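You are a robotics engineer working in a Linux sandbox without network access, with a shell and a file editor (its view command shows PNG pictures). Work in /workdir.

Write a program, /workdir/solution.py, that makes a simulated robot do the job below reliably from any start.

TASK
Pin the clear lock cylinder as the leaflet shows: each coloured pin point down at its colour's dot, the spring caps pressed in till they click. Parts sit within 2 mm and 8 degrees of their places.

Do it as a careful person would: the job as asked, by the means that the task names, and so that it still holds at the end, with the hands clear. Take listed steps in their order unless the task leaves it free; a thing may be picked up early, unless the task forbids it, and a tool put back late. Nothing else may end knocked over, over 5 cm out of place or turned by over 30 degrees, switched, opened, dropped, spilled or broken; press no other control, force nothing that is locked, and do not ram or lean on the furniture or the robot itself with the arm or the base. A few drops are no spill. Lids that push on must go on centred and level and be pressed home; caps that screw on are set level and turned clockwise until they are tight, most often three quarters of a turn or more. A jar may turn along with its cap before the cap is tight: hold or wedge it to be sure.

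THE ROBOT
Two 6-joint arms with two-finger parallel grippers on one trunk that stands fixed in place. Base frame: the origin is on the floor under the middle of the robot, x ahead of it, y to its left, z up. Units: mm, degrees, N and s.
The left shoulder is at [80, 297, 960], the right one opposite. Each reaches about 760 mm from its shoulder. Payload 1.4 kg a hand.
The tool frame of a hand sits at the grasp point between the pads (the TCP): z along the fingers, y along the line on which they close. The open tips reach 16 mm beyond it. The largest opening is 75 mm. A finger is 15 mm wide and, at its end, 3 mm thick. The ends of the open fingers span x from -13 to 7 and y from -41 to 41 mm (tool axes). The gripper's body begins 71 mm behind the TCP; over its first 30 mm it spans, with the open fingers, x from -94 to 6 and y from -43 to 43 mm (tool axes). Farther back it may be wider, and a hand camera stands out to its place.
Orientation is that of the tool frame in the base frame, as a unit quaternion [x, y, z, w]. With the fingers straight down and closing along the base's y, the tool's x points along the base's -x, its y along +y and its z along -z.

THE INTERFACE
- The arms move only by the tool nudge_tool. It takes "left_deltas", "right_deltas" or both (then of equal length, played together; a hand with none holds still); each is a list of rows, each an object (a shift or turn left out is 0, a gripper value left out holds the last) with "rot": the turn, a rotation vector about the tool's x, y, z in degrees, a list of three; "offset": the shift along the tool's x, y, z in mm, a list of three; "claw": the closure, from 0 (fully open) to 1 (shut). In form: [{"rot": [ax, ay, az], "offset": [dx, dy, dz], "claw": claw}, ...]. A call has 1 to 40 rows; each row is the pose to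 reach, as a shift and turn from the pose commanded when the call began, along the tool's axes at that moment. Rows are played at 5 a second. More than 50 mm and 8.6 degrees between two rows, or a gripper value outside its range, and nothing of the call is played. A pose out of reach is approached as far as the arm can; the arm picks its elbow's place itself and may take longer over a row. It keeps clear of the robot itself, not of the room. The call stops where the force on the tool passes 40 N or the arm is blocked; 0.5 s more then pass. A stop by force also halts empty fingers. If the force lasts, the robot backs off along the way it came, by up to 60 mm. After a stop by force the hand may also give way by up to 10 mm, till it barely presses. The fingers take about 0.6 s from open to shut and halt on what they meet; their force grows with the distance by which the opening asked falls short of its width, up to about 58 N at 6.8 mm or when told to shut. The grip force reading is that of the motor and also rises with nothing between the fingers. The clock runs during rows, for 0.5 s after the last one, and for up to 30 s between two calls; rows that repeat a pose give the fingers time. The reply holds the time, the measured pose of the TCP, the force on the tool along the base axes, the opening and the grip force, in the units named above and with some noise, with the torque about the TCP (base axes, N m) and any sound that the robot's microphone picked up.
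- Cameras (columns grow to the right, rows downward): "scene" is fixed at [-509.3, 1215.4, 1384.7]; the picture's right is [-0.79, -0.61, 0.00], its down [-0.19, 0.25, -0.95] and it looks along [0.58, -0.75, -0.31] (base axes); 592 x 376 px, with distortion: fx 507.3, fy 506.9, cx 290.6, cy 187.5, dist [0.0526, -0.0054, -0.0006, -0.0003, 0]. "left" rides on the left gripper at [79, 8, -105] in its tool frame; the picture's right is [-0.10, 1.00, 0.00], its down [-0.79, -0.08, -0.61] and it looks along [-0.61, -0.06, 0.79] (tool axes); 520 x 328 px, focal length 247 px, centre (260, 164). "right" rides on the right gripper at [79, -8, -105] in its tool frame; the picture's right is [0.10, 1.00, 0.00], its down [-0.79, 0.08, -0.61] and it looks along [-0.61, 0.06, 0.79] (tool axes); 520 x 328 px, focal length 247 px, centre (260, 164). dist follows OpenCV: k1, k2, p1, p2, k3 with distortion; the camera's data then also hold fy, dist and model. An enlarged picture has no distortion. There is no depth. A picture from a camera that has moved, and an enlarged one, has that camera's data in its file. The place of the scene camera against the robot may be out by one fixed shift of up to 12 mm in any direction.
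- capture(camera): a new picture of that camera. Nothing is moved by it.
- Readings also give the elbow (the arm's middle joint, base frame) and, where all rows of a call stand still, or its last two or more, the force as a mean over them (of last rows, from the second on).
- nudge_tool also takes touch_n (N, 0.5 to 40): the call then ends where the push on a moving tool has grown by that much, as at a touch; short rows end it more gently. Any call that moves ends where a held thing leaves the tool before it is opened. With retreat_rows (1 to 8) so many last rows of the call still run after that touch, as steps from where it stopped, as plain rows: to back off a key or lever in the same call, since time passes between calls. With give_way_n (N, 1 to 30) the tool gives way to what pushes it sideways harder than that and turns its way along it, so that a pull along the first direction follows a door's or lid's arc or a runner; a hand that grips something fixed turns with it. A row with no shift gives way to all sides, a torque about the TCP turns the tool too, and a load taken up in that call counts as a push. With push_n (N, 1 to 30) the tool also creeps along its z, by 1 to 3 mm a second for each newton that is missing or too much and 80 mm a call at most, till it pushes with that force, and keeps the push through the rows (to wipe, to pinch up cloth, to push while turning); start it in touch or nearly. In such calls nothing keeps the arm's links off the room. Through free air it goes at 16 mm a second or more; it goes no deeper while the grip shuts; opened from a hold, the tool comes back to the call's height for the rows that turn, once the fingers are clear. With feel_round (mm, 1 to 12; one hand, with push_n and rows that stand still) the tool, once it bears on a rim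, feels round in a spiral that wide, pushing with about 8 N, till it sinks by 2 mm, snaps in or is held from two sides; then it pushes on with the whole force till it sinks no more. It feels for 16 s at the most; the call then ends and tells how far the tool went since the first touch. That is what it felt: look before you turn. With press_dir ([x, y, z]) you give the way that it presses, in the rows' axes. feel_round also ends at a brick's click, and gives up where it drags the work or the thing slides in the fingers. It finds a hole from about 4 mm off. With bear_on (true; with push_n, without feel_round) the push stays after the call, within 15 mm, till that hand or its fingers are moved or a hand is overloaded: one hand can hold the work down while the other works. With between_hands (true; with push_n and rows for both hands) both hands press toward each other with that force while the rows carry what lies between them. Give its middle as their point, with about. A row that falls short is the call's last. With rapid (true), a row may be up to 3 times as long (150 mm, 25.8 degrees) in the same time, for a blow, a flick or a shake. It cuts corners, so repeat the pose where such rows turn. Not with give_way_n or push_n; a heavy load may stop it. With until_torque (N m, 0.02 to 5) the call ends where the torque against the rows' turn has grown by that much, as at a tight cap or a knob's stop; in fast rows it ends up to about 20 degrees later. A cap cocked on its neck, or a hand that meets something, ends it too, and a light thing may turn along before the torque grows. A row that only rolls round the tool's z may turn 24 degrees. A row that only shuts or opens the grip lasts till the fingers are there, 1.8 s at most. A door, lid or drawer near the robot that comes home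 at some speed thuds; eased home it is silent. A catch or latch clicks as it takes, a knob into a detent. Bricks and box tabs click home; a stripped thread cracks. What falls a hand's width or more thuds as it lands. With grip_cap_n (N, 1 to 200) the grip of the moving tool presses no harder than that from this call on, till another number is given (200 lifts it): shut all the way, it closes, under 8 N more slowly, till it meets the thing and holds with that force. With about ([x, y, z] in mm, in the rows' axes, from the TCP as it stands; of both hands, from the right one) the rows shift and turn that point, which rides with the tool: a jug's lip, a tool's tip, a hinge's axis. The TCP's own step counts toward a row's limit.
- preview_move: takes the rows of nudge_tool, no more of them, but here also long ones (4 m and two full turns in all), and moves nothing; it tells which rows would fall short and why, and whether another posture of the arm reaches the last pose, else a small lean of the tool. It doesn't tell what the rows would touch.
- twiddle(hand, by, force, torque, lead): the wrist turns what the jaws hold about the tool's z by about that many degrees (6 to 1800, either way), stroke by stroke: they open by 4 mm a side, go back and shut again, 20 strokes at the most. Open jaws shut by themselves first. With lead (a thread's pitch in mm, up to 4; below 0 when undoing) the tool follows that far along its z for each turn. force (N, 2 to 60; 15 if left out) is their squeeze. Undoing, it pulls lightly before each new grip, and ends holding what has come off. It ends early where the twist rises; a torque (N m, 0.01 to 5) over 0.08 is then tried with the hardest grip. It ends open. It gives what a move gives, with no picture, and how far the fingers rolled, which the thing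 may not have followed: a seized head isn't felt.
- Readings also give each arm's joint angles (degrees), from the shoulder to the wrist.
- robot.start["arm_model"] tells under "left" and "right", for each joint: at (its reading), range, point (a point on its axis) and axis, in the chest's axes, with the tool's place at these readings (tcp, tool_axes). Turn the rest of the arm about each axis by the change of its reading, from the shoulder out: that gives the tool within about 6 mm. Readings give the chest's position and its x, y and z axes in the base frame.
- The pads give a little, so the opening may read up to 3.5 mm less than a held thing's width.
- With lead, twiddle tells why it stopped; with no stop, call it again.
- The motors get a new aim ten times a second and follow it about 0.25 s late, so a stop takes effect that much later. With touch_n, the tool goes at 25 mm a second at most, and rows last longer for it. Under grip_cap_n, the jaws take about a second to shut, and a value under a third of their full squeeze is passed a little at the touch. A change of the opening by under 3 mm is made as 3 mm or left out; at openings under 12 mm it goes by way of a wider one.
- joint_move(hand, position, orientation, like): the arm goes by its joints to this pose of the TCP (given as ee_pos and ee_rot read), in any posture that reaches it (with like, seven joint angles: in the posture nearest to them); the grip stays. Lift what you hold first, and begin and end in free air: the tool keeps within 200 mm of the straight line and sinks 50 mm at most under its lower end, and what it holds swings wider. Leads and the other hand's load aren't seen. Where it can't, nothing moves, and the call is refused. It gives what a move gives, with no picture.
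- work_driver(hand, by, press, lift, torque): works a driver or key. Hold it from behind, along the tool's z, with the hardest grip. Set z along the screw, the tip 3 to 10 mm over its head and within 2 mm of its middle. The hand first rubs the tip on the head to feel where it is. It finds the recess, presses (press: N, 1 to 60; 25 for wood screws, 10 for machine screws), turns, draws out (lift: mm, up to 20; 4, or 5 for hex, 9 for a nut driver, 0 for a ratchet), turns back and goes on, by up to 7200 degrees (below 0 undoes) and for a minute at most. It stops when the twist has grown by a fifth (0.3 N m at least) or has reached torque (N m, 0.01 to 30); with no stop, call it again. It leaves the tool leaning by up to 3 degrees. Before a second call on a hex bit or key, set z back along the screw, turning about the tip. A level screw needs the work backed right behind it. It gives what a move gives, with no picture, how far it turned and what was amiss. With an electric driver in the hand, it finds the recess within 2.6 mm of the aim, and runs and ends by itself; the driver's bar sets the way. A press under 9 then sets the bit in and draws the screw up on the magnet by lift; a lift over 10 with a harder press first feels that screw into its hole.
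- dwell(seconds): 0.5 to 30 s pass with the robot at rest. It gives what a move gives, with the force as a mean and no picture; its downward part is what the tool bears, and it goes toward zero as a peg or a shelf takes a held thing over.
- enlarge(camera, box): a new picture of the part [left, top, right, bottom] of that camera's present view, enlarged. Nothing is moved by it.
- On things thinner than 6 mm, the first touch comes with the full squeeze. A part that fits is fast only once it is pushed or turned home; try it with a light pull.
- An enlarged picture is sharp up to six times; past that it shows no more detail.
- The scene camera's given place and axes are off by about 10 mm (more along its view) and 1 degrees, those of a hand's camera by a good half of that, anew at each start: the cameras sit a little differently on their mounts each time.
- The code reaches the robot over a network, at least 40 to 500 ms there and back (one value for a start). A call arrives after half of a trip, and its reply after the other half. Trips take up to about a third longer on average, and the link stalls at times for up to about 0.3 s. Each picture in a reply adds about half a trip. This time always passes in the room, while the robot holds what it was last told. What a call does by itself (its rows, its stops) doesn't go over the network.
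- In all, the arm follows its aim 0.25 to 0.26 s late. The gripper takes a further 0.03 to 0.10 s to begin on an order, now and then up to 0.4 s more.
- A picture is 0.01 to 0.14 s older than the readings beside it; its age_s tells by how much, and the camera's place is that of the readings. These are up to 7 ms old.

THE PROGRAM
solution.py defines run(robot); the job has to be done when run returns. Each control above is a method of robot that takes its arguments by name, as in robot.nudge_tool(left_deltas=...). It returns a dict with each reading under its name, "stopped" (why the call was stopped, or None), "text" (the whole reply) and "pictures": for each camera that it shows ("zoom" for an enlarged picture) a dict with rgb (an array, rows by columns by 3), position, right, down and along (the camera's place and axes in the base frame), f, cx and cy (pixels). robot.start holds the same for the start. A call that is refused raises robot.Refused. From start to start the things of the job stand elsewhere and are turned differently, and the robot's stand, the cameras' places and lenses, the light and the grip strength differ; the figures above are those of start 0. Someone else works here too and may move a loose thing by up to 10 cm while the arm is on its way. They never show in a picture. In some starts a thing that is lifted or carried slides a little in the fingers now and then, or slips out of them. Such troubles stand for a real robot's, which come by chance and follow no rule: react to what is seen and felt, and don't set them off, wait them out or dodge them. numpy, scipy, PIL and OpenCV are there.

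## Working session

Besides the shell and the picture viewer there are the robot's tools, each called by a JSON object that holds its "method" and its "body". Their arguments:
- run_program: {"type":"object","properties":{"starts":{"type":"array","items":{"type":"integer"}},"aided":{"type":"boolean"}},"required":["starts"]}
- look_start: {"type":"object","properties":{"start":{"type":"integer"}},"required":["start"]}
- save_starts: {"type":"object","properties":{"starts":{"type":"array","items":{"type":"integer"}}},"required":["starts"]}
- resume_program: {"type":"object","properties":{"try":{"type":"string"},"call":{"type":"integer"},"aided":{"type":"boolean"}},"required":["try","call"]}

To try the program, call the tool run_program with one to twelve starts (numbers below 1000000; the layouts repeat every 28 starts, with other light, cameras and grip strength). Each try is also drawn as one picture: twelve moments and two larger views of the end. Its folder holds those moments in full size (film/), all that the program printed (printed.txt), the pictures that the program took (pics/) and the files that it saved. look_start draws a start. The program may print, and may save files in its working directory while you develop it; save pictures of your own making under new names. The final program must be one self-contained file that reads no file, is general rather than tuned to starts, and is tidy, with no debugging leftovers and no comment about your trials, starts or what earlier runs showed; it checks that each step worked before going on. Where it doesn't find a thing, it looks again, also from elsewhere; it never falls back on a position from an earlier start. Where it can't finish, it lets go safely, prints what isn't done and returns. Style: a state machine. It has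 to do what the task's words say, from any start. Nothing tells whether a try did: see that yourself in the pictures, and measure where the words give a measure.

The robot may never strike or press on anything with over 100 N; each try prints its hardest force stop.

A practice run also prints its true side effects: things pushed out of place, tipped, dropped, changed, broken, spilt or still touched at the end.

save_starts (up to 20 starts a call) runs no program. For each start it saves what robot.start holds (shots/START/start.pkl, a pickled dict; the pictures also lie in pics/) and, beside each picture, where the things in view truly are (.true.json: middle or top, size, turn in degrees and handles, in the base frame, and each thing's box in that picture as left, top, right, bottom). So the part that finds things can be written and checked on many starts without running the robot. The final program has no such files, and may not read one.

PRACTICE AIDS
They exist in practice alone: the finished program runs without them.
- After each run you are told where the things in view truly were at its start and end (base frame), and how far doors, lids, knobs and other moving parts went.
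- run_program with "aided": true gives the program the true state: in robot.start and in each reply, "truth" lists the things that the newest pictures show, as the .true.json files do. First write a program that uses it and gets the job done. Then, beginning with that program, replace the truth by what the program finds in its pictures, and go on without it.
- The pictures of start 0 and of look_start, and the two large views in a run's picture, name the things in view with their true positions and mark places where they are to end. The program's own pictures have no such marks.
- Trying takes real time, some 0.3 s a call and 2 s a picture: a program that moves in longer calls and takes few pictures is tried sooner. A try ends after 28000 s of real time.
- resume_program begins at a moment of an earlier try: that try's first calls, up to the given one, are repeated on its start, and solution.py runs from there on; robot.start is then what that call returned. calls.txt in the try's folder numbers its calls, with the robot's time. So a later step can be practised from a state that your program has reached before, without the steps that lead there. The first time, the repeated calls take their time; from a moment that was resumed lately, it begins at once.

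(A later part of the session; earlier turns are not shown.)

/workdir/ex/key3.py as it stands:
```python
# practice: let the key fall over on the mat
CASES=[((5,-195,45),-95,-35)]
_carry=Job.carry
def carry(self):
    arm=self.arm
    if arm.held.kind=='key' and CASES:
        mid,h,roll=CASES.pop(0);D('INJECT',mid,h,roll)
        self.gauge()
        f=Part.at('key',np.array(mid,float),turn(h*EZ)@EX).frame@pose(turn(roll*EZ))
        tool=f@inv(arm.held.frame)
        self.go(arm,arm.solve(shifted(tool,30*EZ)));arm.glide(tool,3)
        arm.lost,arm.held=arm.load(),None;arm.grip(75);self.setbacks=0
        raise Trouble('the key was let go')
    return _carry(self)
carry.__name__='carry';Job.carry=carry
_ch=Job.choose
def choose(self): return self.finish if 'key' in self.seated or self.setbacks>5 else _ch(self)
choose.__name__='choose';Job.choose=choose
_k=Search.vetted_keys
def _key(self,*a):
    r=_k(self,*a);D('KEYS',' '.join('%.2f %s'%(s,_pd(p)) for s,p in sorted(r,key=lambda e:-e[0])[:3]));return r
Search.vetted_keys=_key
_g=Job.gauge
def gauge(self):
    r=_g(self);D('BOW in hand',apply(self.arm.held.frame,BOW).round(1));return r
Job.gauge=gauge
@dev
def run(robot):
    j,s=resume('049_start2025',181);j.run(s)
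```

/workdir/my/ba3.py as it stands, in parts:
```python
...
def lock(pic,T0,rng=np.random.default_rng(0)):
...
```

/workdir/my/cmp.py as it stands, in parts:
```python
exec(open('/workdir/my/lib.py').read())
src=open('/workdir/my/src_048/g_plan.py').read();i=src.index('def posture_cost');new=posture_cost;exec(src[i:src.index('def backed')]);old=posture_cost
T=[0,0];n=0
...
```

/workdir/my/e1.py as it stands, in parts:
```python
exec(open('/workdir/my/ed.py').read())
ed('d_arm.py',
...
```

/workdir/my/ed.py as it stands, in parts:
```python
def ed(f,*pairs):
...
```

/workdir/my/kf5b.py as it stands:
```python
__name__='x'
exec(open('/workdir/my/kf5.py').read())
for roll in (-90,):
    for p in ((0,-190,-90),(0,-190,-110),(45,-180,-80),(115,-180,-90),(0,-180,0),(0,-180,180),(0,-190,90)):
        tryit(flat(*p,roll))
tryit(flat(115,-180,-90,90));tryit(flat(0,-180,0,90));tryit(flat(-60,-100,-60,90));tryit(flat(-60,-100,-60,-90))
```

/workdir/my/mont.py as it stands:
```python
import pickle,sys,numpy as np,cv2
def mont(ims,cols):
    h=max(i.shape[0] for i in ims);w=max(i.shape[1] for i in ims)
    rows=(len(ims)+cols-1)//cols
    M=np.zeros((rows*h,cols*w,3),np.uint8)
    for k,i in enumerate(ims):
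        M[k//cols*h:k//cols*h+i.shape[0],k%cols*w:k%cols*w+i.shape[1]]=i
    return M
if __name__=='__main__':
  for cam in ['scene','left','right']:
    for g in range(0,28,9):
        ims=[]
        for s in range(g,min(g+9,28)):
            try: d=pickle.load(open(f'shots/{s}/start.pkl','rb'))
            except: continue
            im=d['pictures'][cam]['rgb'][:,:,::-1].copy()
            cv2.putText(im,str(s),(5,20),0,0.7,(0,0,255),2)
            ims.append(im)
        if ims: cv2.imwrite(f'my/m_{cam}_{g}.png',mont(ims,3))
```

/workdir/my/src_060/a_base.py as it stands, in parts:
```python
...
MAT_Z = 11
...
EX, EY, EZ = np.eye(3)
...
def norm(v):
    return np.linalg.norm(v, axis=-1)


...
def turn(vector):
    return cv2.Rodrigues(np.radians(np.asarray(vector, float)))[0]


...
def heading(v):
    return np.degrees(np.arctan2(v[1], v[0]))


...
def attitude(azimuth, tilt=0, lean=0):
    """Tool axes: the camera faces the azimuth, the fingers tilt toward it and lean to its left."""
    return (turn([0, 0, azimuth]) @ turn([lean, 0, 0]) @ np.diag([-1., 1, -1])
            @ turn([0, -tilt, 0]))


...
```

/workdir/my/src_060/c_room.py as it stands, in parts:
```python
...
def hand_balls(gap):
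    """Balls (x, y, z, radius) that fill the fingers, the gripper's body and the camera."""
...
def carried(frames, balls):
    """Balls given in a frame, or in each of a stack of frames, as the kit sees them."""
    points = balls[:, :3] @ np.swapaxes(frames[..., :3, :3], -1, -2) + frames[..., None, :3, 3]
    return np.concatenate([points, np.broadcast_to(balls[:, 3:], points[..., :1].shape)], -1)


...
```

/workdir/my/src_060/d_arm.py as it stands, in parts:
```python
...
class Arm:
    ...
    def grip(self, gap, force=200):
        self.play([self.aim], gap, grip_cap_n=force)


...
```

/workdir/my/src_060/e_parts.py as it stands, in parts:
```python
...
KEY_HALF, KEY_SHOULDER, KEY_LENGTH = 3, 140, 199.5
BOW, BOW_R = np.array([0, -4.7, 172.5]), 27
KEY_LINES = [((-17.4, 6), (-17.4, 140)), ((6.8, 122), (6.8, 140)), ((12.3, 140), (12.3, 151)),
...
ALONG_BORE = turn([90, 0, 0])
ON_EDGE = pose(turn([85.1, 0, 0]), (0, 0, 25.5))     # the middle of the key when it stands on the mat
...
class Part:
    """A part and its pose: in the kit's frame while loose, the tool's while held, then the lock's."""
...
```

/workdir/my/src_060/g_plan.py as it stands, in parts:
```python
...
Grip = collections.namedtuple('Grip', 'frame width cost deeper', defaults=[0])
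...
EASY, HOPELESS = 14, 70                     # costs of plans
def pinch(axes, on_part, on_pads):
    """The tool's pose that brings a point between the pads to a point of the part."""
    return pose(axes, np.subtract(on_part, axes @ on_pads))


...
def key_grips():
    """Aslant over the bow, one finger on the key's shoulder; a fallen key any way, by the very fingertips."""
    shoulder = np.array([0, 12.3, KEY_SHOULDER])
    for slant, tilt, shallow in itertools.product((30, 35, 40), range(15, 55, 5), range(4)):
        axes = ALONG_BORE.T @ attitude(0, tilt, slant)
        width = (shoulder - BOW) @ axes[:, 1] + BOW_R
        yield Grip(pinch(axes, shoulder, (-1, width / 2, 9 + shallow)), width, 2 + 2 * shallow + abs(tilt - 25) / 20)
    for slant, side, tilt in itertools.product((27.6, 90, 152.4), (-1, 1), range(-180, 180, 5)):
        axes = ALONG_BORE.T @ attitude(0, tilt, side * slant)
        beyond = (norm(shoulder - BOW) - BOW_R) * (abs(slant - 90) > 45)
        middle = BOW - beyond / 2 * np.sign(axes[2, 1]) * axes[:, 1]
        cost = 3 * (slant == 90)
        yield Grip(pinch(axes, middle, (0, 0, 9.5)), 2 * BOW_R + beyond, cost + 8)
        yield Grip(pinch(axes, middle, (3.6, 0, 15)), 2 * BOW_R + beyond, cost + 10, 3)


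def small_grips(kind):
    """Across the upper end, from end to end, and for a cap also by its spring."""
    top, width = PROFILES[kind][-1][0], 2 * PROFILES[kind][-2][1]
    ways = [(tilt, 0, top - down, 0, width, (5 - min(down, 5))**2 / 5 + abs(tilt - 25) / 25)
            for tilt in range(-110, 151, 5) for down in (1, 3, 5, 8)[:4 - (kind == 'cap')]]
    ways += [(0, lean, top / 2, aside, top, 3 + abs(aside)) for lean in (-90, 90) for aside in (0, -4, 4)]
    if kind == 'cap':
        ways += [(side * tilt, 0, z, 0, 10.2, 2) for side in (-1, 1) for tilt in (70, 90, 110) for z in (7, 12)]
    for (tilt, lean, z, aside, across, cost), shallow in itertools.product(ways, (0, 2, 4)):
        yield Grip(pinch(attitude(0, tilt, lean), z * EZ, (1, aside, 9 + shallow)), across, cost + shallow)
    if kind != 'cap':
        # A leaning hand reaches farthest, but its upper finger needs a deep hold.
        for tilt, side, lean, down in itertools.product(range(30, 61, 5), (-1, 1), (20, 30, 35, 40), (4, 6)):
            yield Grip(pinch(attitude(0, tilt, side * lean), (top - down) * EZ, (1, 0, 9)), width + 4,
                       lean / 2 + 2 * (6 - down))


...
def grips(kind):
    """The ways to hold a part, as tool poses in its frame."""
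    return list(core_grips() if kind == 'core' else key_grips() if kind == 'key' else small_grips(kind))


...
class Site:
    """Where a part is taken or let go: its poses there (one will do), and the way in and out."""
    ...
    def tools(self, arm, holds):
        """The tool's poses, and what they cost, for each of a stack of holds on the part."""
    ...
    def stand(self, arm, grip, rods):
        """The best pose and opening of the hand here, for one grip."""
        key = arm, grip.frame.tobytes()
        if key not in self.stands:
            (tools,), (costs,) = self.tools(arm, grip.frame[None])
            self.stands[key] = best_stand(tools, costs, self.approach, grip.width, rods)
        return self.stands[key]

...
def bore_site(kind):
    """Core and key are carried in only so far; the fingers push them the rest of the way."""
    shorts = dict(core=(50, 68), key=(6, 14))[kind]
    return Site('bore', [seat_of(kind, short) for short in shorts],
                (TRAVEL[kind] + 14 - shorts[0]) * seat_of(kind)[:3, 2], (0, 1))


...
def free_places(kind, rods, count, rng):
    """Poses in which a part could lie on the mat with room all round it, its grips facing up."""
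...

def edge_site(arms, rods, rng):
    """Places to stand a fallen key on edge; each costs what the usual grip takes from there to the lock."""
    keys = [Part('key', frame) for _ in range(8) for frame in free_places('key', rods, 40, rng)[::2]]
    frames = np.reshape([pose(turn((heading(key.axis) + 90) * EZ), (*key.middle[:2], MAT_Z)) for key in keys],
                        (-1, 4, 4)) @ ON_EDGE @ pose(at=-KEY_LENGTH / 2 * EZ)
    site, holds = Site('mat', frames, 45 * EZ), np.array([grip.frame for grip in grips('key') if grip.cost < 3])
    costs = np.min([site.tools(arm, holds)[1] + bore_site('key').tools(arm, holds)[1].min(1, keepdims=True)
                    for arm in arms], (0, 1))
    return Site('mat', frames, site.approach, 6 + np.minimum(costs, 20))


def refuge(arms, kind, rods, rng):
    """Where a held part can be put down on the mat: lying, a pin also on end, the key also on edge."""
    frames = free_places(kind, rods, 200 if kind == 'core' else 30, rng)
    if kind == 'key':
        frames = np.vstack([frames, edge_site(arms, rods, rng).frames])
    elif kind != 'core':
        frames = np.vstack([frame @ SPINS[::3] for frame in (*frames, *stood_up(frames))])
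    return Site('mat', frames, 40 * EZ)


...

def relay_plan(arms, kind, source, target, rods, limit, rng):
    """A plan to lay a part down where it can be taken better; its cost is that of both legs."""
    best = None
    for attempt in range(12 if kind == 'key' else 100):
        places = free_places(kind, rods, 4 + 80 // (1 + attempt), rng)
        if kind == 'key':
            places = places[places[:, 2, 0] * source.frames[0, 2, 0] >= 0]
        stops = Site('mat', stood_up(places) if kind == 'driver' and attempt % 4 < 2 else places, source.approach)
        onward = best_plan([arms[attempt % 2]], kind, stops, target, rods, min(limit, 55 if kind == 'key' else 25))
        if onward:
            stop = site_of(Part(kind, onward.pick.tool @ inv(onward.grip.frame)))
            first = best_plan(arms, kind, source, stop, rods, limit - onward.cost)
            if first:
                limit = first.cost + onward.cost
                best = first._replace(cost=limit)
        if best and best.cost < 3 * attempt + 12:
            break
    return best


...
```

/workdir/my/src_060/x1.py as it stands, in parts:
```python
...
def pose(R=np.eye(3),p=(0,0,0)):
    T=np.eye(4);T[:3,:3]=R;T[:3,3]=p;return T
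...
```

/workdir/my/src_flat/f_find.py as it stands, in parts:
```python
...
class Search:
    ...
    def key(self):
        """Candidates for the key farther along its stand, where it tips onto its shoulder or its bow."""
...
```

View /workdir/runs/063_start2025/same.png

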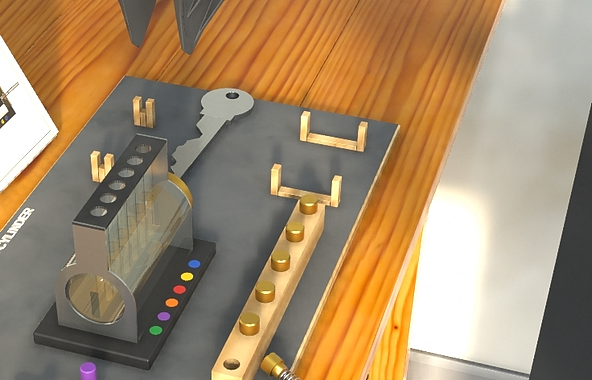

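```bash
cd /workdir; cat > /tmp/e.py <<'EOF'
exec(open('/workdir/my/ed.py').read())
ed('g_plan.py',("    for slant, side, tilt in itertools.product((27.6","def small_grips"),'''    for slant, tilt in itertools.product((27.6, -152.4, 90, -90), range(-180, 180, 5)):
        axes = ALONG_BORE.T @ attitude(0, tilt, slant)
        beyond, cost = (0, 14) if abs(slant) == 90 else (norm(shoulder - BOW) - BOW_R, 8)
        middle = BOW - beyond / 2 * np.sign(axes[2, 1]) * axes[:, 1]
        yield Grip(pinch(axes, middle, (0, 0, 9.5)), 2 * BOW_R + beyond, cost)
        yield Grip(pinch(axes, middle, (3.6, 0, 15)), 2 * BOW_R + beyond, cost + 2, 3)


''',"6 + np.minimum(costs, 20)","np.minimum(2 * costs, 26)")
EOF
python3 /tmp/e.py; export OMP_NUM_THREADS=1 OPENBLAS_NUM_THREADS=1; time timeout 570 python3 my/kf5b.py
```

```text
[   0. -190.   14.] h-90 up0.0 n-1.0
     49 (1,1) right slant -90 tilt 90 c16 [ 40.  -0. -78.] 7s -> [  20. -138.   14.] h153 up0.0 n-1.0[46. -0. 49.]
     24 (4,10) right slant -152 tilt 140 c10 [-43.   9.  -7.] 8s -> [ -59. -179.   36.] h-162 up1.0 n0.0[ 22. -45. -48.]
     9 (3,4) right slant 30 tilt 15 c2 [ -8. -17.  94.] 1s -> bore
[   0. -190.   14.] h-110 up0.0 n-1.0
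     47 (1,1) right slant -90 tilt 90 c16 [ 39.  -0. -57.] 10s -> [  38. -146.   14.] h151 up-0.0 n-1.0[49. -0. 50.]
     29 (3,16) right slant -152 tilt 135 c10 [-30.   7.  -7.] 8s -> [ -61. -197.   36.] h-11 up1.0 n-0.0[59. 45. 92.]
     12 (5,4) right slant 30 tilt 45 c3 [ 67.  48. -77.] 1s -> bore
[  45. -180.   14.] h-80 up0.0 n-1.0
     48 (2,1) right slant -90 tilt 95 c16 [ 51.   5. -90.] 8s -> [  17. -131.   14.] h155 up0.0 n-1.0[41. -4. 51.]
     25 (4,11) right slant -152 tilt 140 c10 [-43.   9.  -7.] 8s -> [ -50. -175.   36.] h-165 up1.0 n0.0[ 26. -44. -45.]
     9 (3,4) right slant 30 tilt 15 c2 [ -6. -18.  97.] 1s -> bore
[ 115. -180.   14.] h-90 up0.0 n-1.0
     NONE 8s
[   0. -180.   14.] h0 up0.0 n-1.0
     NONE 8s
[   0. -180.   14.] h180 up0.0 n-1.0
     27 (6,10) right slant -152 tilt 140 c10 [-23.  40. -44.] 8s -> [ -62. -183.   36.] h-164 up1.0 n0.0[ 25. -44. -45.]
     9 (3,4) right slant 30 tilt 15 c2 [ -7. -18.  96.] 1s -> bore
[   0. -190.   14.] h90 up0.0 n-1.0
     37 (1,0) right slant -152 tilt 90 c10 [54. -0. 47.] 7s -> [  31. -236.   14.] h140 up-0.0 n-1.0[47. -0. -6.]
     32 (4,18) right slant -152 tilt 140 c10 [-45.   7.  -6.] 8s -> [  -6. -227.   36.] h-136 up1.0 n0.0[ -39.  -32. -109.]
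     7 (1,4) right slant 30 tilt 25 c2 [-19.  -3.  52.] 1s -> bore
[ 115. -180.   14.] h-90 up0.0 n1.0
     NONE 8s
[   0. -180.   14.] h0 up0.0 n1.0
     33 (2,0) right slant 28 tilt -90 c10 [ 56.  -0. -98.] 6s -> [  -1. -171.   14.] h-103 up0.0 n1.0[46. -0. -4.]
     22 (4,8) right slant 28 tilt -40 c10 [-46.   5.  -4.] 2s -> [ 30. -95.  36.] h-137 up1.0 n-0.0[62. 43. 36.]
     7 (1,4) right slant 30 tilt 15 c2 [-3. -4. 68.] 1s -> bore
[ -60. -100.   14.] h-59 up0.0 n1.0
     24 (9,5) right slant 28 tilt -40 c10 [-25.  35. -36.] 8s -> [ -10. -236.   36.] h-140 up1.0 n-0.0[68. 37. 17.]
     7 (1,4) right slant 30 tilt 25 c2 [-19.  -6.  56.] 1s -> bore
[ -60. -100.   14.] h-59 up0.0 n-1.0
     43 (2,1) right slant -90 tilt 90 c16 [ 38.   0. -94.] 9s -> [  29. -220.   14.] h127 up-0.0 n-1.0[45. -0. 66.]
     38 (4,24) right slant -152 tilt 140 c10 [-42.  -9.   8.] 8s -> [  21. -214.   36.] h-138 up1.0 n0.0[ -31.  -33. -106.]
     7 (1,4) right slant 30 tilt 25 c2 [-16.  -6.  56.] 1s -> bore
real	2m14.052s
user	2m5.580s
sys	0m8.332s
```

```bash
cd /workdir; cat > /tmp/t.py <<'EOF'
exec(open('/workdir/my/lib.py').read())
shoulder = np.array([0, 12.3, KEY_SHOULDER])
for slant in (27.6,-152.4,-27.6,152.4):
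  for px in (3.6,-1):
    row=[]
    for tilt in (-140,-110,-90,-70,-40,0,40,70,90,110,140):
        axes = ALONG_BORE.T @ attitude(0, tilt, slant)
        beyond=norm(shoulder - BOW) - BOW_R
        middle = BOW - beyond / 2 * np.sign(axes[2, 1]) * axes[:, 1]
        T=pinch(axes, middle, (px, 0, 12))
        b=carried(T,hand_balls(2*BOW_R+beyond+10))
        row.append((norm(b[:,:3]-np.clip(b[:,:3],(-3,-17.4,0),(3,6.8,140)))-b[:,3]).min())
    print(slant,px,np.round(row,1))
EOF
OMP_NUM_THREADS=1 python3 /tmp/t.py
```

```text
27.6 3.6 [-4.9 -2.1 -0.6  0.3  2.   4.8  4.6  5.2  5.9  4.8  1.4]
27.6 -1 [-4.9 -0.3  1.4  4.   4.6  4.8  2.   1.4  1.9  0.8 -2.5]
-152.4 3.6 [ 4.6  5.2  5.9  4.8  1.4 -5.7 -4.9 -2.1 -0.6  0.3  2. ]
-152.4 -1 [ 2.   1.4  1.9  0.8 -2.5 -6.6 -4.9 -0.3  1.4  4.   4.6]
-27.6 3.6 [ 3.4  4.   4.7  3.7  0.9 -5.7 -4.9 -2.1 -1.7 -0.6  0.8]
-27.6 -1 [ 0.8  0.2  0.7 -0.4 -2.5 -6.6 -3.7 -1.5  0.6  2.8  3.4]
152.4 3.6 [-4.9 -2.1 -1.7 -0.6  0.8  3.6  3.4  4.   4.7  3.7  0.9]
152.4 -1 [-3.7 -1.5  0.6  2.8  3.4  3.6  0.8  0.2  0.7 -0.4 -2.5]
```

```bash
cd /workdir; cat > /tmp/e.py <<'EOF'
exec(open('/workdir/my/ed.py').read())
ed('g_plan.py',("    for slant, tilt in itertools.product((27.6, -152.4","def small_grips"),'''    beyond = norm(shoulder - BOW) - BOW_R
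    for slant, tilt in itertools.product((27.6, -27.6, 152.4, -152.4), range(-180, 180, 5)):
        axes, width = ALONG_BORE.T @ attitude(0, tilt, slant), 2 * BOW_R + beyond
        middle = BOW - beyond / 2 * np.sign(axes[2, 1]) * axes[:, 1]
        for on_pads, cost, deeper in (((0, 0, 9.5), 8, 0), ((3.6, 0, 15), 10, 3)):
            tool = pinch(axes, middle, on_pads)
            balls = carried(tool @ pose(at=deeper * EZ), hand_balls(width + 10))
            if (norm(balls[:, :3] - np.clip(balls[:, :3], *KEY_BLADE)) - balls[:, 3]).min() > 1.5:
                yield Grip(tool, width, cost, deeper)


''',"def relay_plan","def relay_plan",'range(12 if','range(20 if')
ed('e_parts.py',"BOW, BOW_R =","KEY_BLADE = (-KEY_HALF, -17.4, 0), (KEY_HALF, 6.8, KEY_SHOULDER)\nBOW, BOW_R =")
EOF
python3 /tmp/e.py; export OMP_NUM_THREADS=1 OPENBLAS_NUM_THREADS=1; time timeout 570 python3 my/kf5b.py
```

```text
[   0. -190.   14.] h-90 up0.0 n-1.0
     NONE 7s
[   0. -190.   14.] h-110 up0.0 n-1.0
     47 (1,2) right slant 28 tilt 90 c10 [41. -0. 50.] 6s -> [ 45. -84.  14.] h-138 up0.0 n-1.0[44. -0. 93.]
     33 (9,14) right slant -152 tilt 140 c10 [ 47.  50. -98.] 8s -> [  47. -187.   36.] h-148 up1.0 n0.0[ -7. -41. -88.]
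     7 (1,4) right slant 30 tilt 15 c2 [-5. -4. 69.] 1s -> bore
[  45. -180.   14.] h-80 up0.0 n-1.0
     NONE 8s
[ 115. -180.   14.] h-90 up0.0 n-1.0
     NONE 8s
[   0. -180.   14.] h0 up0.0 n-1.0
     37 (2,1) right slant 152 tilt 95 c10 [59. -5. 72.] 4s -> [   0. -186.   14.] h123 up-0.0 n-1.0[ 41.   3. -34.]
     33 (13,10) right slant -152 tilt 145 c10 [-50. -21.  16.] 7s -> [ -41. -177.   36.] h-165 up1.0 n0.0[ 21. -41. -51.]
     9 (3,4) right slant 30 tilt 15 c2 [ -6. -18.  97.] 1s -> bore
[   0. -180.   14.] h180 up0.0 n-1.0
     35 (5,20) right slant -152 tilt 135 c10 [-16.  35. -45.] 7s -> [ -13. -234.   36.] h-30 up1.0 n-0.0[ 42.  48. 110.]
     10 (3,4) right slant 30 tilt 35 c2 [ 64.  41. -60.] 1s -> bore
[   0. -190.   14.] h90 up0.0 n-1.0
     43 (0,1) right slant 152 tilt 95 c10 [49.  0. -4.] 6s -> [  -4. -192.   14.] h122 up-0.0 n-1.0[ 40.   3. -34.]
     26 (5,11) right slant -152 tilt 140 c10 [-40. -19.  17.] 8s -> [ -60. -188.   36.] h-166 up1.0 n0.0[ 27. -44. -43.]
     9 (3,4) right slant 30 tilt 15 c2 [ -6. -19.  98.] 1s -> bore
[ 115. -180.   14.] h-90 up0.0 n1.0
     33 (2,2) right slant -28 tilt -70 c10 [ 43. -12.  33.] 4s -> [  21. -180.   14.] h-101 up0.0 n1.0[ 24. -15.  47.]
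     20 (3,7) right slant 28 tilt -45 c10 [-32.   7.  -7.] 1s -> [  48. -189.   36.] h-149 up1.0 n-0.0[66. 45. 32.]
     7 (1,4) right slant 30 tilt 15 c2 [-5. -5. 69.] 1s -> bore
[   0. -180.   14.] h0 up0.0 n1.0
     33 (1,1) right slant -28 tilt -80 c10 [ 53.   7. -46.] 4s -> [ -24. -192.   14.] h-104 up0.0 n1.0[29. -8. 47.]
     20 (3,7) right slant 28 tilt -45 c10 [-38.   5.  -5.] 1s -> [  50. -178.   36.] h-148 up1.0 n-0.0[67. 45. 32.]
     7 (1,4) right slant 30 tilt 15 c2 [-4. -5. 69.] 1s -> bore
[ -60. -100.   14.] h-59 up0.0 n1.0
     28 (9,9) right slant 28 tilt -40 c10 [-25.  35. -36.] 7s -> [  21. -214.   36.] h-138 up1.0 n-0.0[75. 38. 19.]
     7 (1,4) right slant 30 tilt 25 c2 [-16.  -6.  56.] 1s -> bore
[ -60. -100.   14.] h-59 up0.0 n-1.0
     53 (0,2) right slant 28 tilt 90 c10 [48. -0. 16.] 6s -> [  15. -124.   14.] h-131 up0.0 n-1.0[38. -0. 81.]
     41 (16,15) right slant -152 tilt 135 c10 [  55.   43. -111.] 8s -> [ -18. -223.   37.] h-24 up1.0 n0.0[ 50.  48. 104.]
     11 (4,4) right slant 30 tilt 40 c3 [ 66.  45. -65.] 1s -> bore
real	1m47.779s
user	1m42.035s
sys	0m5.325s
```

```bash
cd /workdir; cat > /tmp/e.py <<'EOF'
exec(open('/workdir/my/ed.py').read())
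ed('g_plan.py',("def edge_site(arms, rods, rng):","def refuge"),'''def leg_costs(arms, ways, frames, site):
    """For each of some poses on the mat, the least that the postures cost between there and a site."""
    holds, stops = np.array([grip.frame for grip in ways]), Site('mat', frames, 45 * EZ)
    return np.min([stops.tools(arm, holds)[1] + site.tools(arm, holds)[1].min(1, keepdims=True)
                   for arm in arms], (0, 1))


def edge_site(arms, rods, rng):
    """Places to stand a fallen key on edge, best where the usual grip can take it on to the lock."""
    keys = [Part('key', frame) for _ in range(8) for frame in free_places('key', rods, 40, rng)[::2]]
    frames = np.reshape([pose(turn((heading(key.axis) + 90) * EZ), (*key.middle[:2], MAT_Z)) for key in keys],
                        (-1, 4, 4)) @ ON_EDGE @ pose(at=-KEY_LENGTH / 2 * EZ)
    costs = leg_costs(arms, [grip for grip in grips('key') if grip.cost < 3], frames, bore_site('key'))
    return Site('mat', frames, 45 * EZ, np.minimum(2 * costs, 26))


''',"places = places[places[:, 2, 0] * source.frames[0, 2, 0] >= 0]",
"""ways = [grip for grip in grips(kind) if source.stand(arms[-1], grip, rods).cost < EASY]
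            places = places[leg_costs(arms, ways, places, source) < EASY]""")
EOF
python3 /tmp/e.py; grep -n "def relay_plan" -A24 src/g_plan.py
```

```text
265:def relay_plan(arms, kind, source, target, rods, limit, rng):
266-    """A plan to lay a part down where it can be taken better; its cost is that of both legs."""
267-    best = None
268-    for attempt in range(20 if kind == 'key' else 100):
269-        places = free_places(kind, rods, 4 + 80 // (1 + attempt), rng)
270-        if kind == 'key':
271-            ways = [grip for grip in grips(kind) if source.stand(arms[-1], grip, rods).cost < EASY]
272-            places = places[leg_costs(arms, ways, places, source) < EASY]
273-        stops = Site('mat', stood_up(places) if kind == 'driver' and attempt % 4 < 2 else places, source.approach)
274-        onward = best_plan([arms[attempt % 2]], kind, stops, target, rods, min(limit, 55 if kind == 'key' else 25))
275-        if onward:
276-            stop = site_of(Part(kind, onward.pick.tool @ inv(onward.grip.frame)))
277-            first = best_plan(arms, kind, source, stop, rods, limit - onward.cost)
278-            if first:
279-                limit = first.cost + onward.cost
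280-                best = first._replace(cost=limit)
281-        if best and best.cost < 3 * attempt + 12:
282-            break
283-    return best
284-
285-
286-def best_touch(arms, point, approach, rods):
287-    """An arm, a tool pose and a point of the shut fingers with which to press on a point."""
288-    if approach[2]:
289-        pad, choices = (4.5, 0, FINGER_TIP), itertools.product(range(-60, 61, 10), range(5, 50, 5), [0])
```

```bash
cd /workdir; cat > /tmp/e.py <<'EOF'
exec(open('/workdir/my/ed.py').read())
ed('g_plan.py',"""            ways = [grip for grip in grips(kind) if source.stand(arms[-1], grip, rods).cost < EASY]
            places = places[leg_costs(arms, ways, places, source) < EASY]""","""            places = places[leg_costs(arms, grips(kind), places, source) < EASY]""")
EOF
python3 /tmp/e.py; export OMP_NUM_THREADS=1 OPENBLAS_NUM_THREADS=1; time timeout 570 python3 my/kf5b.py
```

```text
[   0. -190.   14.] h-90 up0.0 n-1.0
     47 (0,2) right slant 28 tilt 90 c10 [47. -0. 31.] 6s -> [  49. -180.   14.] h-149 up0.0 n-1.0[38. -0. 93.]
     31 (9,12) right slant -152 tilt 140 c10 [ 42.  50. -98.] 8s -> [ -45. -173.   36.] h-161 up1.0 n0.0[ 21. -45. -51.]
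     9 (2,4) right slant 30 tilt 15 c2 [ -8. -16.  92.] 1s -> bore
[   0. -190.   14.] h-110 up0.0 n-1.0
     47 (1,3) right slant 28 tilt 95 c10 [36. -4. 51.] 6s -> [  -7. -199.   14.] h64 up0.0 n-1.0[  50.    5. -103.]
     32 (8,15) right slant -152 tilt 135 c10 [ 37. -45.  83.] 9s -> [ -46. -215.   36.] h-17 up1.0 n-0.0[56. 46. 96.]
     11 (4,4) right slant 30 tilt 40 c3 [ 68.  44. -72.] 1s -> bore
[  45. -180.   14.] h-80 up0.0 n-1.0
     66 (9,12) right slant 28 tilt 130 c10 [-10. -18.  23.] 8s -> [  43. -196.   14.] h-145 up0.0 n-1.0[ 52. -39. 108.]
     35 (9,16) right slant -152 tilt 135 c10 [  48.   44. -104.] 8s -> [ -62. -202.   36.] h-11 up1.0 n-0.0[59. 45. 92.]
     12 (5,4) right slant 30 tilt 45 c3 [ 67.  48. -77.] 1s -> bore
[ 115. -180.   14.] h-90 up0.0 n-1.0
     52 (2,4) right slant 28 tilt 110 c10 [ 40. -12.  33.] 7s -> [   4. -122.   14.] h-138 up-0.0 n-1.0[ 41. -20.  99.]
     32 (11,11) right slant -152 tilt 140 c10 [  45.   49. -105.] 8s -> [ -44. -171.   36.] h-160 up1.0 n0.0[ 19. -45. -53.]
     8 (2,4) right slant 30 tilt 15 c2 [ -8. -15.  91.] 1s -> bore
[   0. -180.   14.] h0 up0.0 n-1.0
     41 (2,1) right slant 152 tilt 95 c10 [59. -5. 72.] 6s -> [  29. -237.   14.] h144 up-0.0 n-1.0[ 38.   4. -63.]
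     45 (3,31) right slant -152 tilt 135 c10 [-34.  11. -11.] 8s -> [ -25. -219.   37.] h-21 up1.0 n0.0[ 53.  47. 101.]
     11 (4,4) right slant 30 tilt 45 c3 [ 63.  49. -68.] 1s -> bore
[   0. -180.   14.] h180 up0.0 n-1.0
     30 (5,15) right slant -152 tilt 135 c10 [-16.  35. -45.] 8s -> [ -25. -223.   36.] h-24 up1.0 n-0.0[ 49.  48. 104.]
     11 (4,4) right slant 30 tilt 40 c3 [ 64.  45. -65.] 1s -> bore
[   0. -190.   14.] h90 up0.0 n-1.0
     38 (1,1) right slant 152 tilt 100 c10 [39.  1. -4.] 5s -> [   5. -184.   14.] h122 up-0.0 n-1.0[ 35.   6. -33.]
     27 (5,12) right slant -152 tilt 140 c10 [-38. -20.  18.] 8s -> [  49. -189.   36.] h-139 up1.0 n0.0[ -22.  -35. -102.]
     7 (1,4) right slant 30 tilt 25 c2 [-12.  -9.  61.] 1s -> bore
[ 115. -180.   14.] h-90 up0.0 n1.0
     35 (2,2) right slant -28 tilt -70 c10 [ 43. -12.  33.] 4s -> [  22. -185.   14.] h-99 up0.0 n1.0[ 24. -14.  44.]
     20 (4,6) right slant 28 tilt -40 c10 [-41.  11. -10.] 1s -> [   5. -127.   36.] h-132 up1.0 n-0.0[69. 40. 25.]
     7 (1,4) right slant 30 tilt 20 c2 [-11.  -4.  61.] 1s -> bore
[   0. -180.   14.] h0 up0.0 n1.0
     33 (1,1) right slant -28 tilt -80 c10 [ 53.   7. -46.] 4s -> [  11. -181.   14.] h-103 up0.0 n1.0[35. -8. 47.]
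     21 (4,7) right slant 28 tilt -40 c10 [-44.   6.  -5.] 1s -> [  13. -115.   36.] h-138 up1.0 n-0.0[57. 43. 34.]
     7 (1,4) right slant 30 tilt 15 c2 [-6. -4. 68.] 1s -> bore
[ -60. -100.   14.] h-59 up0.0 n1.0
     25 (9,6) right slant 28 tilt -40 c10 [-25.  35. -36.] 8s -> [  11. -215.   36.] h-140 up1.0 n-0.0[69. 38. 21.]
     7 (1,4) right slant 30 tilt 25 c2 [-17.  -8.  59.] 1s -> bore
[ -60. -100.   14.] h-59 up0.0 n-1.0
     43 (0,4) right slant 28 tilt 95 c10 [39. -2. 16.] 5s -> [ -12. -198.   14.] h66 up-0.0 n-1.0[  49.    5. -104.]
     29 (9,10) right slant -152 tilt 140 c10 [ 34. -50.  83.] 8s -> [  45. -179.   36.] h-150 up1.0 n0.0[ -2. -42. -83.]
     7 (1,4) right slant 30 tilt 15 c2 [-5. -6. 72.] 1s -> bore
real	2m17.791s
user	2m10.148s
sys	0m6.664s
```

```bash
cd /workdir; sed -i 's/np.minimum(2 \* costs, 26)/np.minimum(costs**2 \/ 3, 28)/' src/g_plan.py; sed -i 's/ or self.setbacks>5//' ex/key3.py; my/b.sh ex/key3.py && echo built
```

```text
built
```

{"method": "resume_program", "body": {"try": "049_start2025", "call": 181}}

```text
start 2025: the program ran to its end; ended at 617 s after 107 calls; force stops 0; side effects: none; picture: runs/064_start2025/film.png
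truly, at the start (base frame, mm): cylinder core middle [395.0, -204.0, 780.0], turned -90.0 degrees; giant key middle [582.0, -181.0, 780.0], turned -90.0 degrees; green key pin middle [411.0, 199.0, 763.0], turned 64.0 degrees; driver pin middle [533.0, 346.0, 750.0], turned 56.0 degrees; purple key pin middle [476.0, 163.0, 768.0], turned 41.0 degrees; driver pin middle [498.0, 250.0, 761.0], turned -150.0 degrees; orange key pin middle [472.0, 352.0, 754.0], turned -44.0 degrees; driver pin middle [506.0, 193.0, 761.0], turned 167.0 degrees; red key pin middle [380.0, 387.0, 750.0], turned 137.0 degrees; driver pin middle [563.0, 318.0, 761.0], turned 37.0 degrees; yellow key pin middle [341.0, 260.0, 762.0], turned -176.0 degrees; driver pin middle [583.0, 240.0, 761.0], turned -90.0 degrees; blue key pin middle [468.0, 222.0, 766.0], turned 74.0 degrees; driver pin middle [623.0, 204.0, 761.0], turned 177.0 degrees; spring cap middle [330.0, 122.0, 754.0], turned -178.0 degrees; spring cap middle [343.0, 93.0, 757.0], turned 139.0 degrees
truly, at the end (base frame, mm): cylinder core middle [495.0, 31.0, 798.0], turned -90.0 degrees; giant key middle [495.0, -1.0, 793.0], turned -90.0 degrees; driver pin middle [533.0, 346.0, 750.0], turned 56.0 degrees; driver pin middle [498.0, 250.0, 761.0], turned -150.0 degrees; orange key pin middle [472.0, 352.0, 754.0], turned -44.0 degrees; red key pin middle [380.0, 387.0, 750.0], turned 137.0 degrees; driver pin middle [563.0, 318.0, 761.0], turned 37.0 degrees; driver pin middle [583.0, 240.0, 761.0], turned -90.0 degrees; driver pin middle [623.0, 204.0, 761.0], turned 177.0 degrees
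```

```bash
cd /workdir; grep -v "loc right OK\|LOOSE\|== \(rescue\|survey\|choose\|recover\)" runs/064_start2025/out.txt | cut -c1-170 | head -150
```

```text
#181 RESUMED 049_start2025 carry
#181 INJECT (5, -195, 45) -95 -35
#184   fit 0.91 (0.91 1) key(13.0,60.1,40.0 [  -8.5 -149.1  -41.8]) d [ 0.4 -0.9  2.9] [-0.8 -0.3 -0.7]
#184 BOW in hand [-0.8 -4.5  9.3]
#186     glide tip [ 13.5 -95.   44.3] [ 1.6 35.2 -4.9] F [-0.2, -0.4, 0.4] gap 61.6
#187     grip pad [  -4.  -261.3   40.3] F [-0.7, 0.2, 1.2] gap 74.6
Setback: the key was let go
#189     grip pad [  -4.5 -261.4   79.6] F [-0.1, -0.6, -0.5] gap 0.0
#204 leaflet (array([182.,  24.]), np.float64(-4.0))
#204 KEYS 0.51 key(16.7,-193.1,14.1 [ 1.1 89.3 -1.3])
#204 KEYS 0.13 key(137.6,-187.2,36.4 [-5.4 -7.4 -0.4]) 0.13 key(137.4,-198.6,37.1 [-5.8 -7.6 -0.4]) 0.12 key(-43.9,-300.5,31.3 [ -9.    1.3 -89.5])
#204 SELECT {'key': 1} 0.37 key51
#204 PLAN key(16.7,-193.1,14.1 [ 1.1 89.3 -1.3]) right mat None cost 41.4 10 0.45 w 63.68 73.68 z [1.   0.08 0.04] [ 3. 51. 78. 41. -3. 32.]
#204 == approach t=411
#208   fit 0.87 (0.87 1) key(17.3,-193.4,13.5 [ 1.2 88.8 -0.7]) d [ 0.6 -0.3 -0.7] [-0.3  0.5  0.5]
#208 == grasp t=436
#209     glide pad [  14.9 -264.4   50. ] miss [ 1.1  0.4  2.3  0.2 -0.4 -0. ] F [0.1, 1.0, 0.7] gap 73.8
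#209     trim pad [  14.9 -264.4   50. ] miss [ 1.1  0.4  2.3  0.2 -0.4 -0. ] F [0.1, 1.0, 0.7] gap 73.8
#210     glide pad [  14.7 -263.4   15.1] miss [ 1.5 -0.   1.2  0.1 -0.4  0.2] F [0.9, -0.5, 2.3] gap 73.8
#211     trim pad [  15.8 -263.5   16.1] miss [ 0.4  0.1  0.3  0.1 -0.2 -0. ] F [-2.6, -0.5, 0.6] gap 73.8
#212     glide pad [  17.  -263.4   15.1] miss [-0.8 -0.1 -1.8  0.1  0.  -0. ] F [3.0, 0.3, 4.3] gap 73.7
#213     grip pad [  16.  -264.3   14.8] F [2.6, 0.5, 2.9] gap 61.5
#214     glide tip [ 20.7 -93.5  60.2] [ 1.5 88.6 -0.6] F [2.1, -0.4, -1.1] gap 61.5
#214 == carry t=451
#218   fit 0.87 (0.87 1) key(32.5,62.3,11.5 [-21.7 -83.5 -19.9]) d [-1.   0.9  0.5] [ 0.7 -0.2  0.2]
#218 BOW in hand [ 3.9 -4.7 13.9]
#218 == lay_down t=454
#219     glide tip [ 91.4 -45.6  18.8] [ 37.3  83.8 -36.9] F [-0.6, -0.6, 0.0] gap 61.5
#220     trim tip [ 88.9 -46.2  16.3] [ 37.1  84.  -37.1] F [0.4, -0.5, 0.3] gap 61.5
#221     glide tip [ 87.8 -46.5  13.5] [ 37.1  84.3 -37.2] F [-2.5, -0.9, 0.4] gap 61.5
#222     grip pad [ -35.1 -161.    16.7] F [-2.3, 0.3, 0.2] gap 73.5
#223     glide pad [ -39.2 -162.5   57.3] miss [ 2.2  0.7  3.5 -0.1 -0.4  0. ] F [-2.6, -1.5, -0.8] gap 73.5
#223 PLAN key(16.1,-114.2,14.0 [ 37.2  84.3 -37.2]) right mat None cost 27.33 10 10.88 w 63.68 73.68 z [ 0.64 -0.68 -0.35] [   6.   50.   89.   47.   49. -104.]
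#223 == approach t=467
#228   fit 0.9 (0.90 1) key(14.3,-113.7,13.9 [ 37.3  84.6 -37.2]) d [-1.8  0.6 -0.1] [ 0.1 -0.1 -0.3]
#228 == grasp t=485
#229     glide pad [ -38.2 -157.7   53.9] miss [ 0.5 -0.3  0.8 -0.  -0.2 -0.1] F [0.6, 0.2, 0.8] gap 73.5
#229     trim pad [ -38.2 -157.7   53.9] miss [ 0.5 -0.3  0.8 -0.  -0.2 -0.1] F [0.6, 0.2, 0.8] gap 73.5
#230     glide pad [ -40.2 -158.4   18.2] miss [ 2.3  0.3  0.5  0.  -0.5  0. ] F [0.0, 0.4, 2.3] gap 73.5
#231     trim pad [ -38.8 -157.3   18.2] miss [ 0.9 -0.7  0.6 -0.5 -0.   0.1] F [-0.5, 0.1, 0.7] gap 73.5
#232     glide pad [ -37.7 -157.5   17.4] miss [-0.2 -0.5 -1.7 -0.4  0.2  0.2] F [-2.0, 0.1, 1.4] gap 73.5
#233     grip pad [ -37.1 -157.3   17.8] F [-1.6, -0.5, 2.9] gap 61.5
#234     glide tip [ 87.1 -45.   57.3] [ 37.   84.6 -37. ] F [-0.5, 0.3, -2.9] gap 61.5
#234 == carry t=500
#238   fit 0.7 (0.70 1) key(-14.6,-61.9,37.2 [144.1 -12.6  51.5]) d [ 1.2 -0.5  0.3] [-0.3 -0.1  0.3]
#238 BOW in hand [ 4.3  4.5 13.9]
#238 == lay_down t=506
#239     glide tip [ 134.2 -128.4   33.9] [ -4.3   2.5 -59.6] F [0.6, -1.0, 3.3] gap 61.5
#242     trim tip [ 134.2 -127.1   32.1] [ -4.2   3.1 -59.2] F [-0.2, 1.3, 0.5] gap 61.5
#243     glide tip [ 136.4 -128.3   34.3] [ -3.9   2.4 -59.7] F [-1.6, -0.7, 3.5] gap 61.5
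#244     grip pad [  -4.9 -205.8   48.2] F [-0.3, -0.3, 1.0] gap 73.5
#245     glide pad [ -27.  -217.5   83.1] miss [ 0.7 -0.6  1.5  0.1 -0.2 -0.1] F [2.8, 2.2, -1.4] gap 73.5
#245 PLAN key(48.7,-179.6,36.5 [ -4.4   2.6 -59.6]) right bore None cost 7.42 2.5 1.28 w 63.65 73.65 z [ 0.26 -0.84 -0.48] [  9.  27. 124.  -4.  -6.  71.]
#245 == approach t=522
#250   fit 0.83 (0.36 23) key(53.7,-174.8,36.5 [ -4.8   2.1 -59.9]) d [ 5.   4.8 -0. ] [-0.  -0.4  0.6]
Setback: the key lies otherwise than was thought
#251 PLAN key(53.7,-174.8,36.5 [ -4.8   2.1 -59.9]) right bore None cost 7.47 2.5 1.32 w 63.65 73.65 z [ 0.26 -0.84 -0.48] [ 10.  28. 122.  -4.  -7.  72.]
#251 == approach t=538
#255   fit 0.83 (0.83 1) key(53.7,-174.8,36.5 [ -4.7   2.  -59.9]) d [ 0. -0. -0.] [ 0.1 -0.  -0. ]
#255 == grasp t=541
#256     glide pad [ -19.1 -215.4   67.8] miss [ 1.9 -0.3  0.5 -0.2 -0.4 -0.1] F [-1.3, -1.3, 0.7] gap 73.5
#256     trim pad [ -19.1 -215.4   67.8] miss [ 1.9 -0.3  0.5 -0.2 -0.4 -0.1] F [-1.3, -1.3, 0.7] gap 73.5
#257     glide pad [  -7.  -207.7   34.4] miss [ 3.  -0.3  1.4 -0.1 -0.4 -0.1] F [-2.4, -0.9, 0.8] gap 73.5
#258     trim pad [  -3.6 -207.3   36.2] miss [-0.4 -0.7 -0.4 -0.3  0.4 -0. ] F [0.1, -0.2, 0.8] gap 73.5
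#259     grip pad [  -2.1 -207.8   36.8] F [0.5, -0.5, 0.6] gap 61.6
#260     glide tip [ 140.1 -124.6   70.2] [ -5.    2.  -59.8] F [-0.9, -0.4, -1.9] gap 61.6
#260 == carry t=554
#264   fit 0.86 (0.86 1) key(6.6,60.3,40.7 [  -5.8 -159.5  -43.8]) d [-0.1  0.9  1.3] [-0.2  0.  -0.1]
#264 BOW in hand [-2.  -4.6  8.7]
#264 == slide_in t=558
#268     trim tip [ -4.5 -44.9  59. ] [-0.1 -0.   0.4] F [-0.6, 0.1, 0.0] gap 61.6
#269     glide tip [ -3.5 -41.3  58.1] [ 0.1  0.1 -0.2] F [3.3, -2.1, -0.8] gap 61.6
#270     lean tip [ -5.8 -36.8  61.9] [ 1.   0.3 -0.2] F [-0.1, 0.3, -2.7] gap 61.6
#271     glide tip [ -6.1 -23.3  64. ] [1.3 0.2 0.2] F [-1.7, 0.0, -1.6] gap 61.6
#272     glide tip [-6.3 -3.  65.5] [ 1.2 -0.   0.4] F [-1.1, -0.1, -1.6] gap 61.6
#273     glide tip [-5.9 19.8 62.4] [0.9 0.  0.1] F [-1.9, -1.9, -0.2] gap 61.6
#274     glide tip [-6.2 44.  60.6] [ 0.7 -0.1  0.3] F [-1.5, -0.5, -0.3] gap 61.6
#275     glide tip [-6.9 67.8 60.5] [ 0.6 -0.2  0.5] F [-1.9, -0.6, -0.2] gap 61.6
#276     glide tip [-6.5 88.  60.2] [0.5 0.  0. ] F [-1.6, -1.5, -0.1] gap 61.6
#277     glide tip [-6.3 87.8 60.5] [0.5 0.  0.1] F [-1.6, -1.1, -1.5] gap 61.6
#278     grip pad [ -7.3 -78.2  54. ] F [0.2, 0.2, -0.3] gap 73.5
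#279     glide pad [ -21.5 -104.1   97.2] miss [ 0.  -2.3  1.8  0.1  0.  -0.3] F [2.3, 1.4, -0.7] gap 73.6
#279 == push_home t=591
#280     grip pad [ -24.6 -104.6   97.3] F [1.4, 0.5, 0.0] gap 0.0
#282     glide pad [  -6.3 -104.2   48.4] miss [ 0.6 -2.7  1.7 -0.6  0.1 -0.1] F [-2.9, -1.5, -0.6] gap 0.0
#283     lean pad [  -8.7 -103.6   45.9] F [-3.9, -1.3, 0.4] gap 0.0
#284     glide pad [ -12.4 -116.3   43.7] miss [ 3.6 -2.3  2.2  0.3 -0.4 -0.4] F [6.2, 1.7, -0.2] gap 0.0
#284 == check_seat t=605
#287   fit 0.48 (0.48 21) core(-4.8,31.5,58.3 [ 0.1 -0.   0.1]) d [ 0.   0.2 -0.5] [0.1 0.  0. ]
#287   fit 0.71 (0.71 1) key(-5.3,-0.6,57.7 [ 0.1 -0.1 -0.1]) d [-0.5  0.7 -1.1] [ 0.1 -0.1  0.1]
#287 == finish t=609
Not done: chamber 1 lacks its key pin; chamber 2 lacks its key pin; chamber 3 lacks its key pin; chamber 4 lacks its key pin; chamber 5 lacks its key pin; chamber 6 lacks
calls 288 real 340 cpu 32
```

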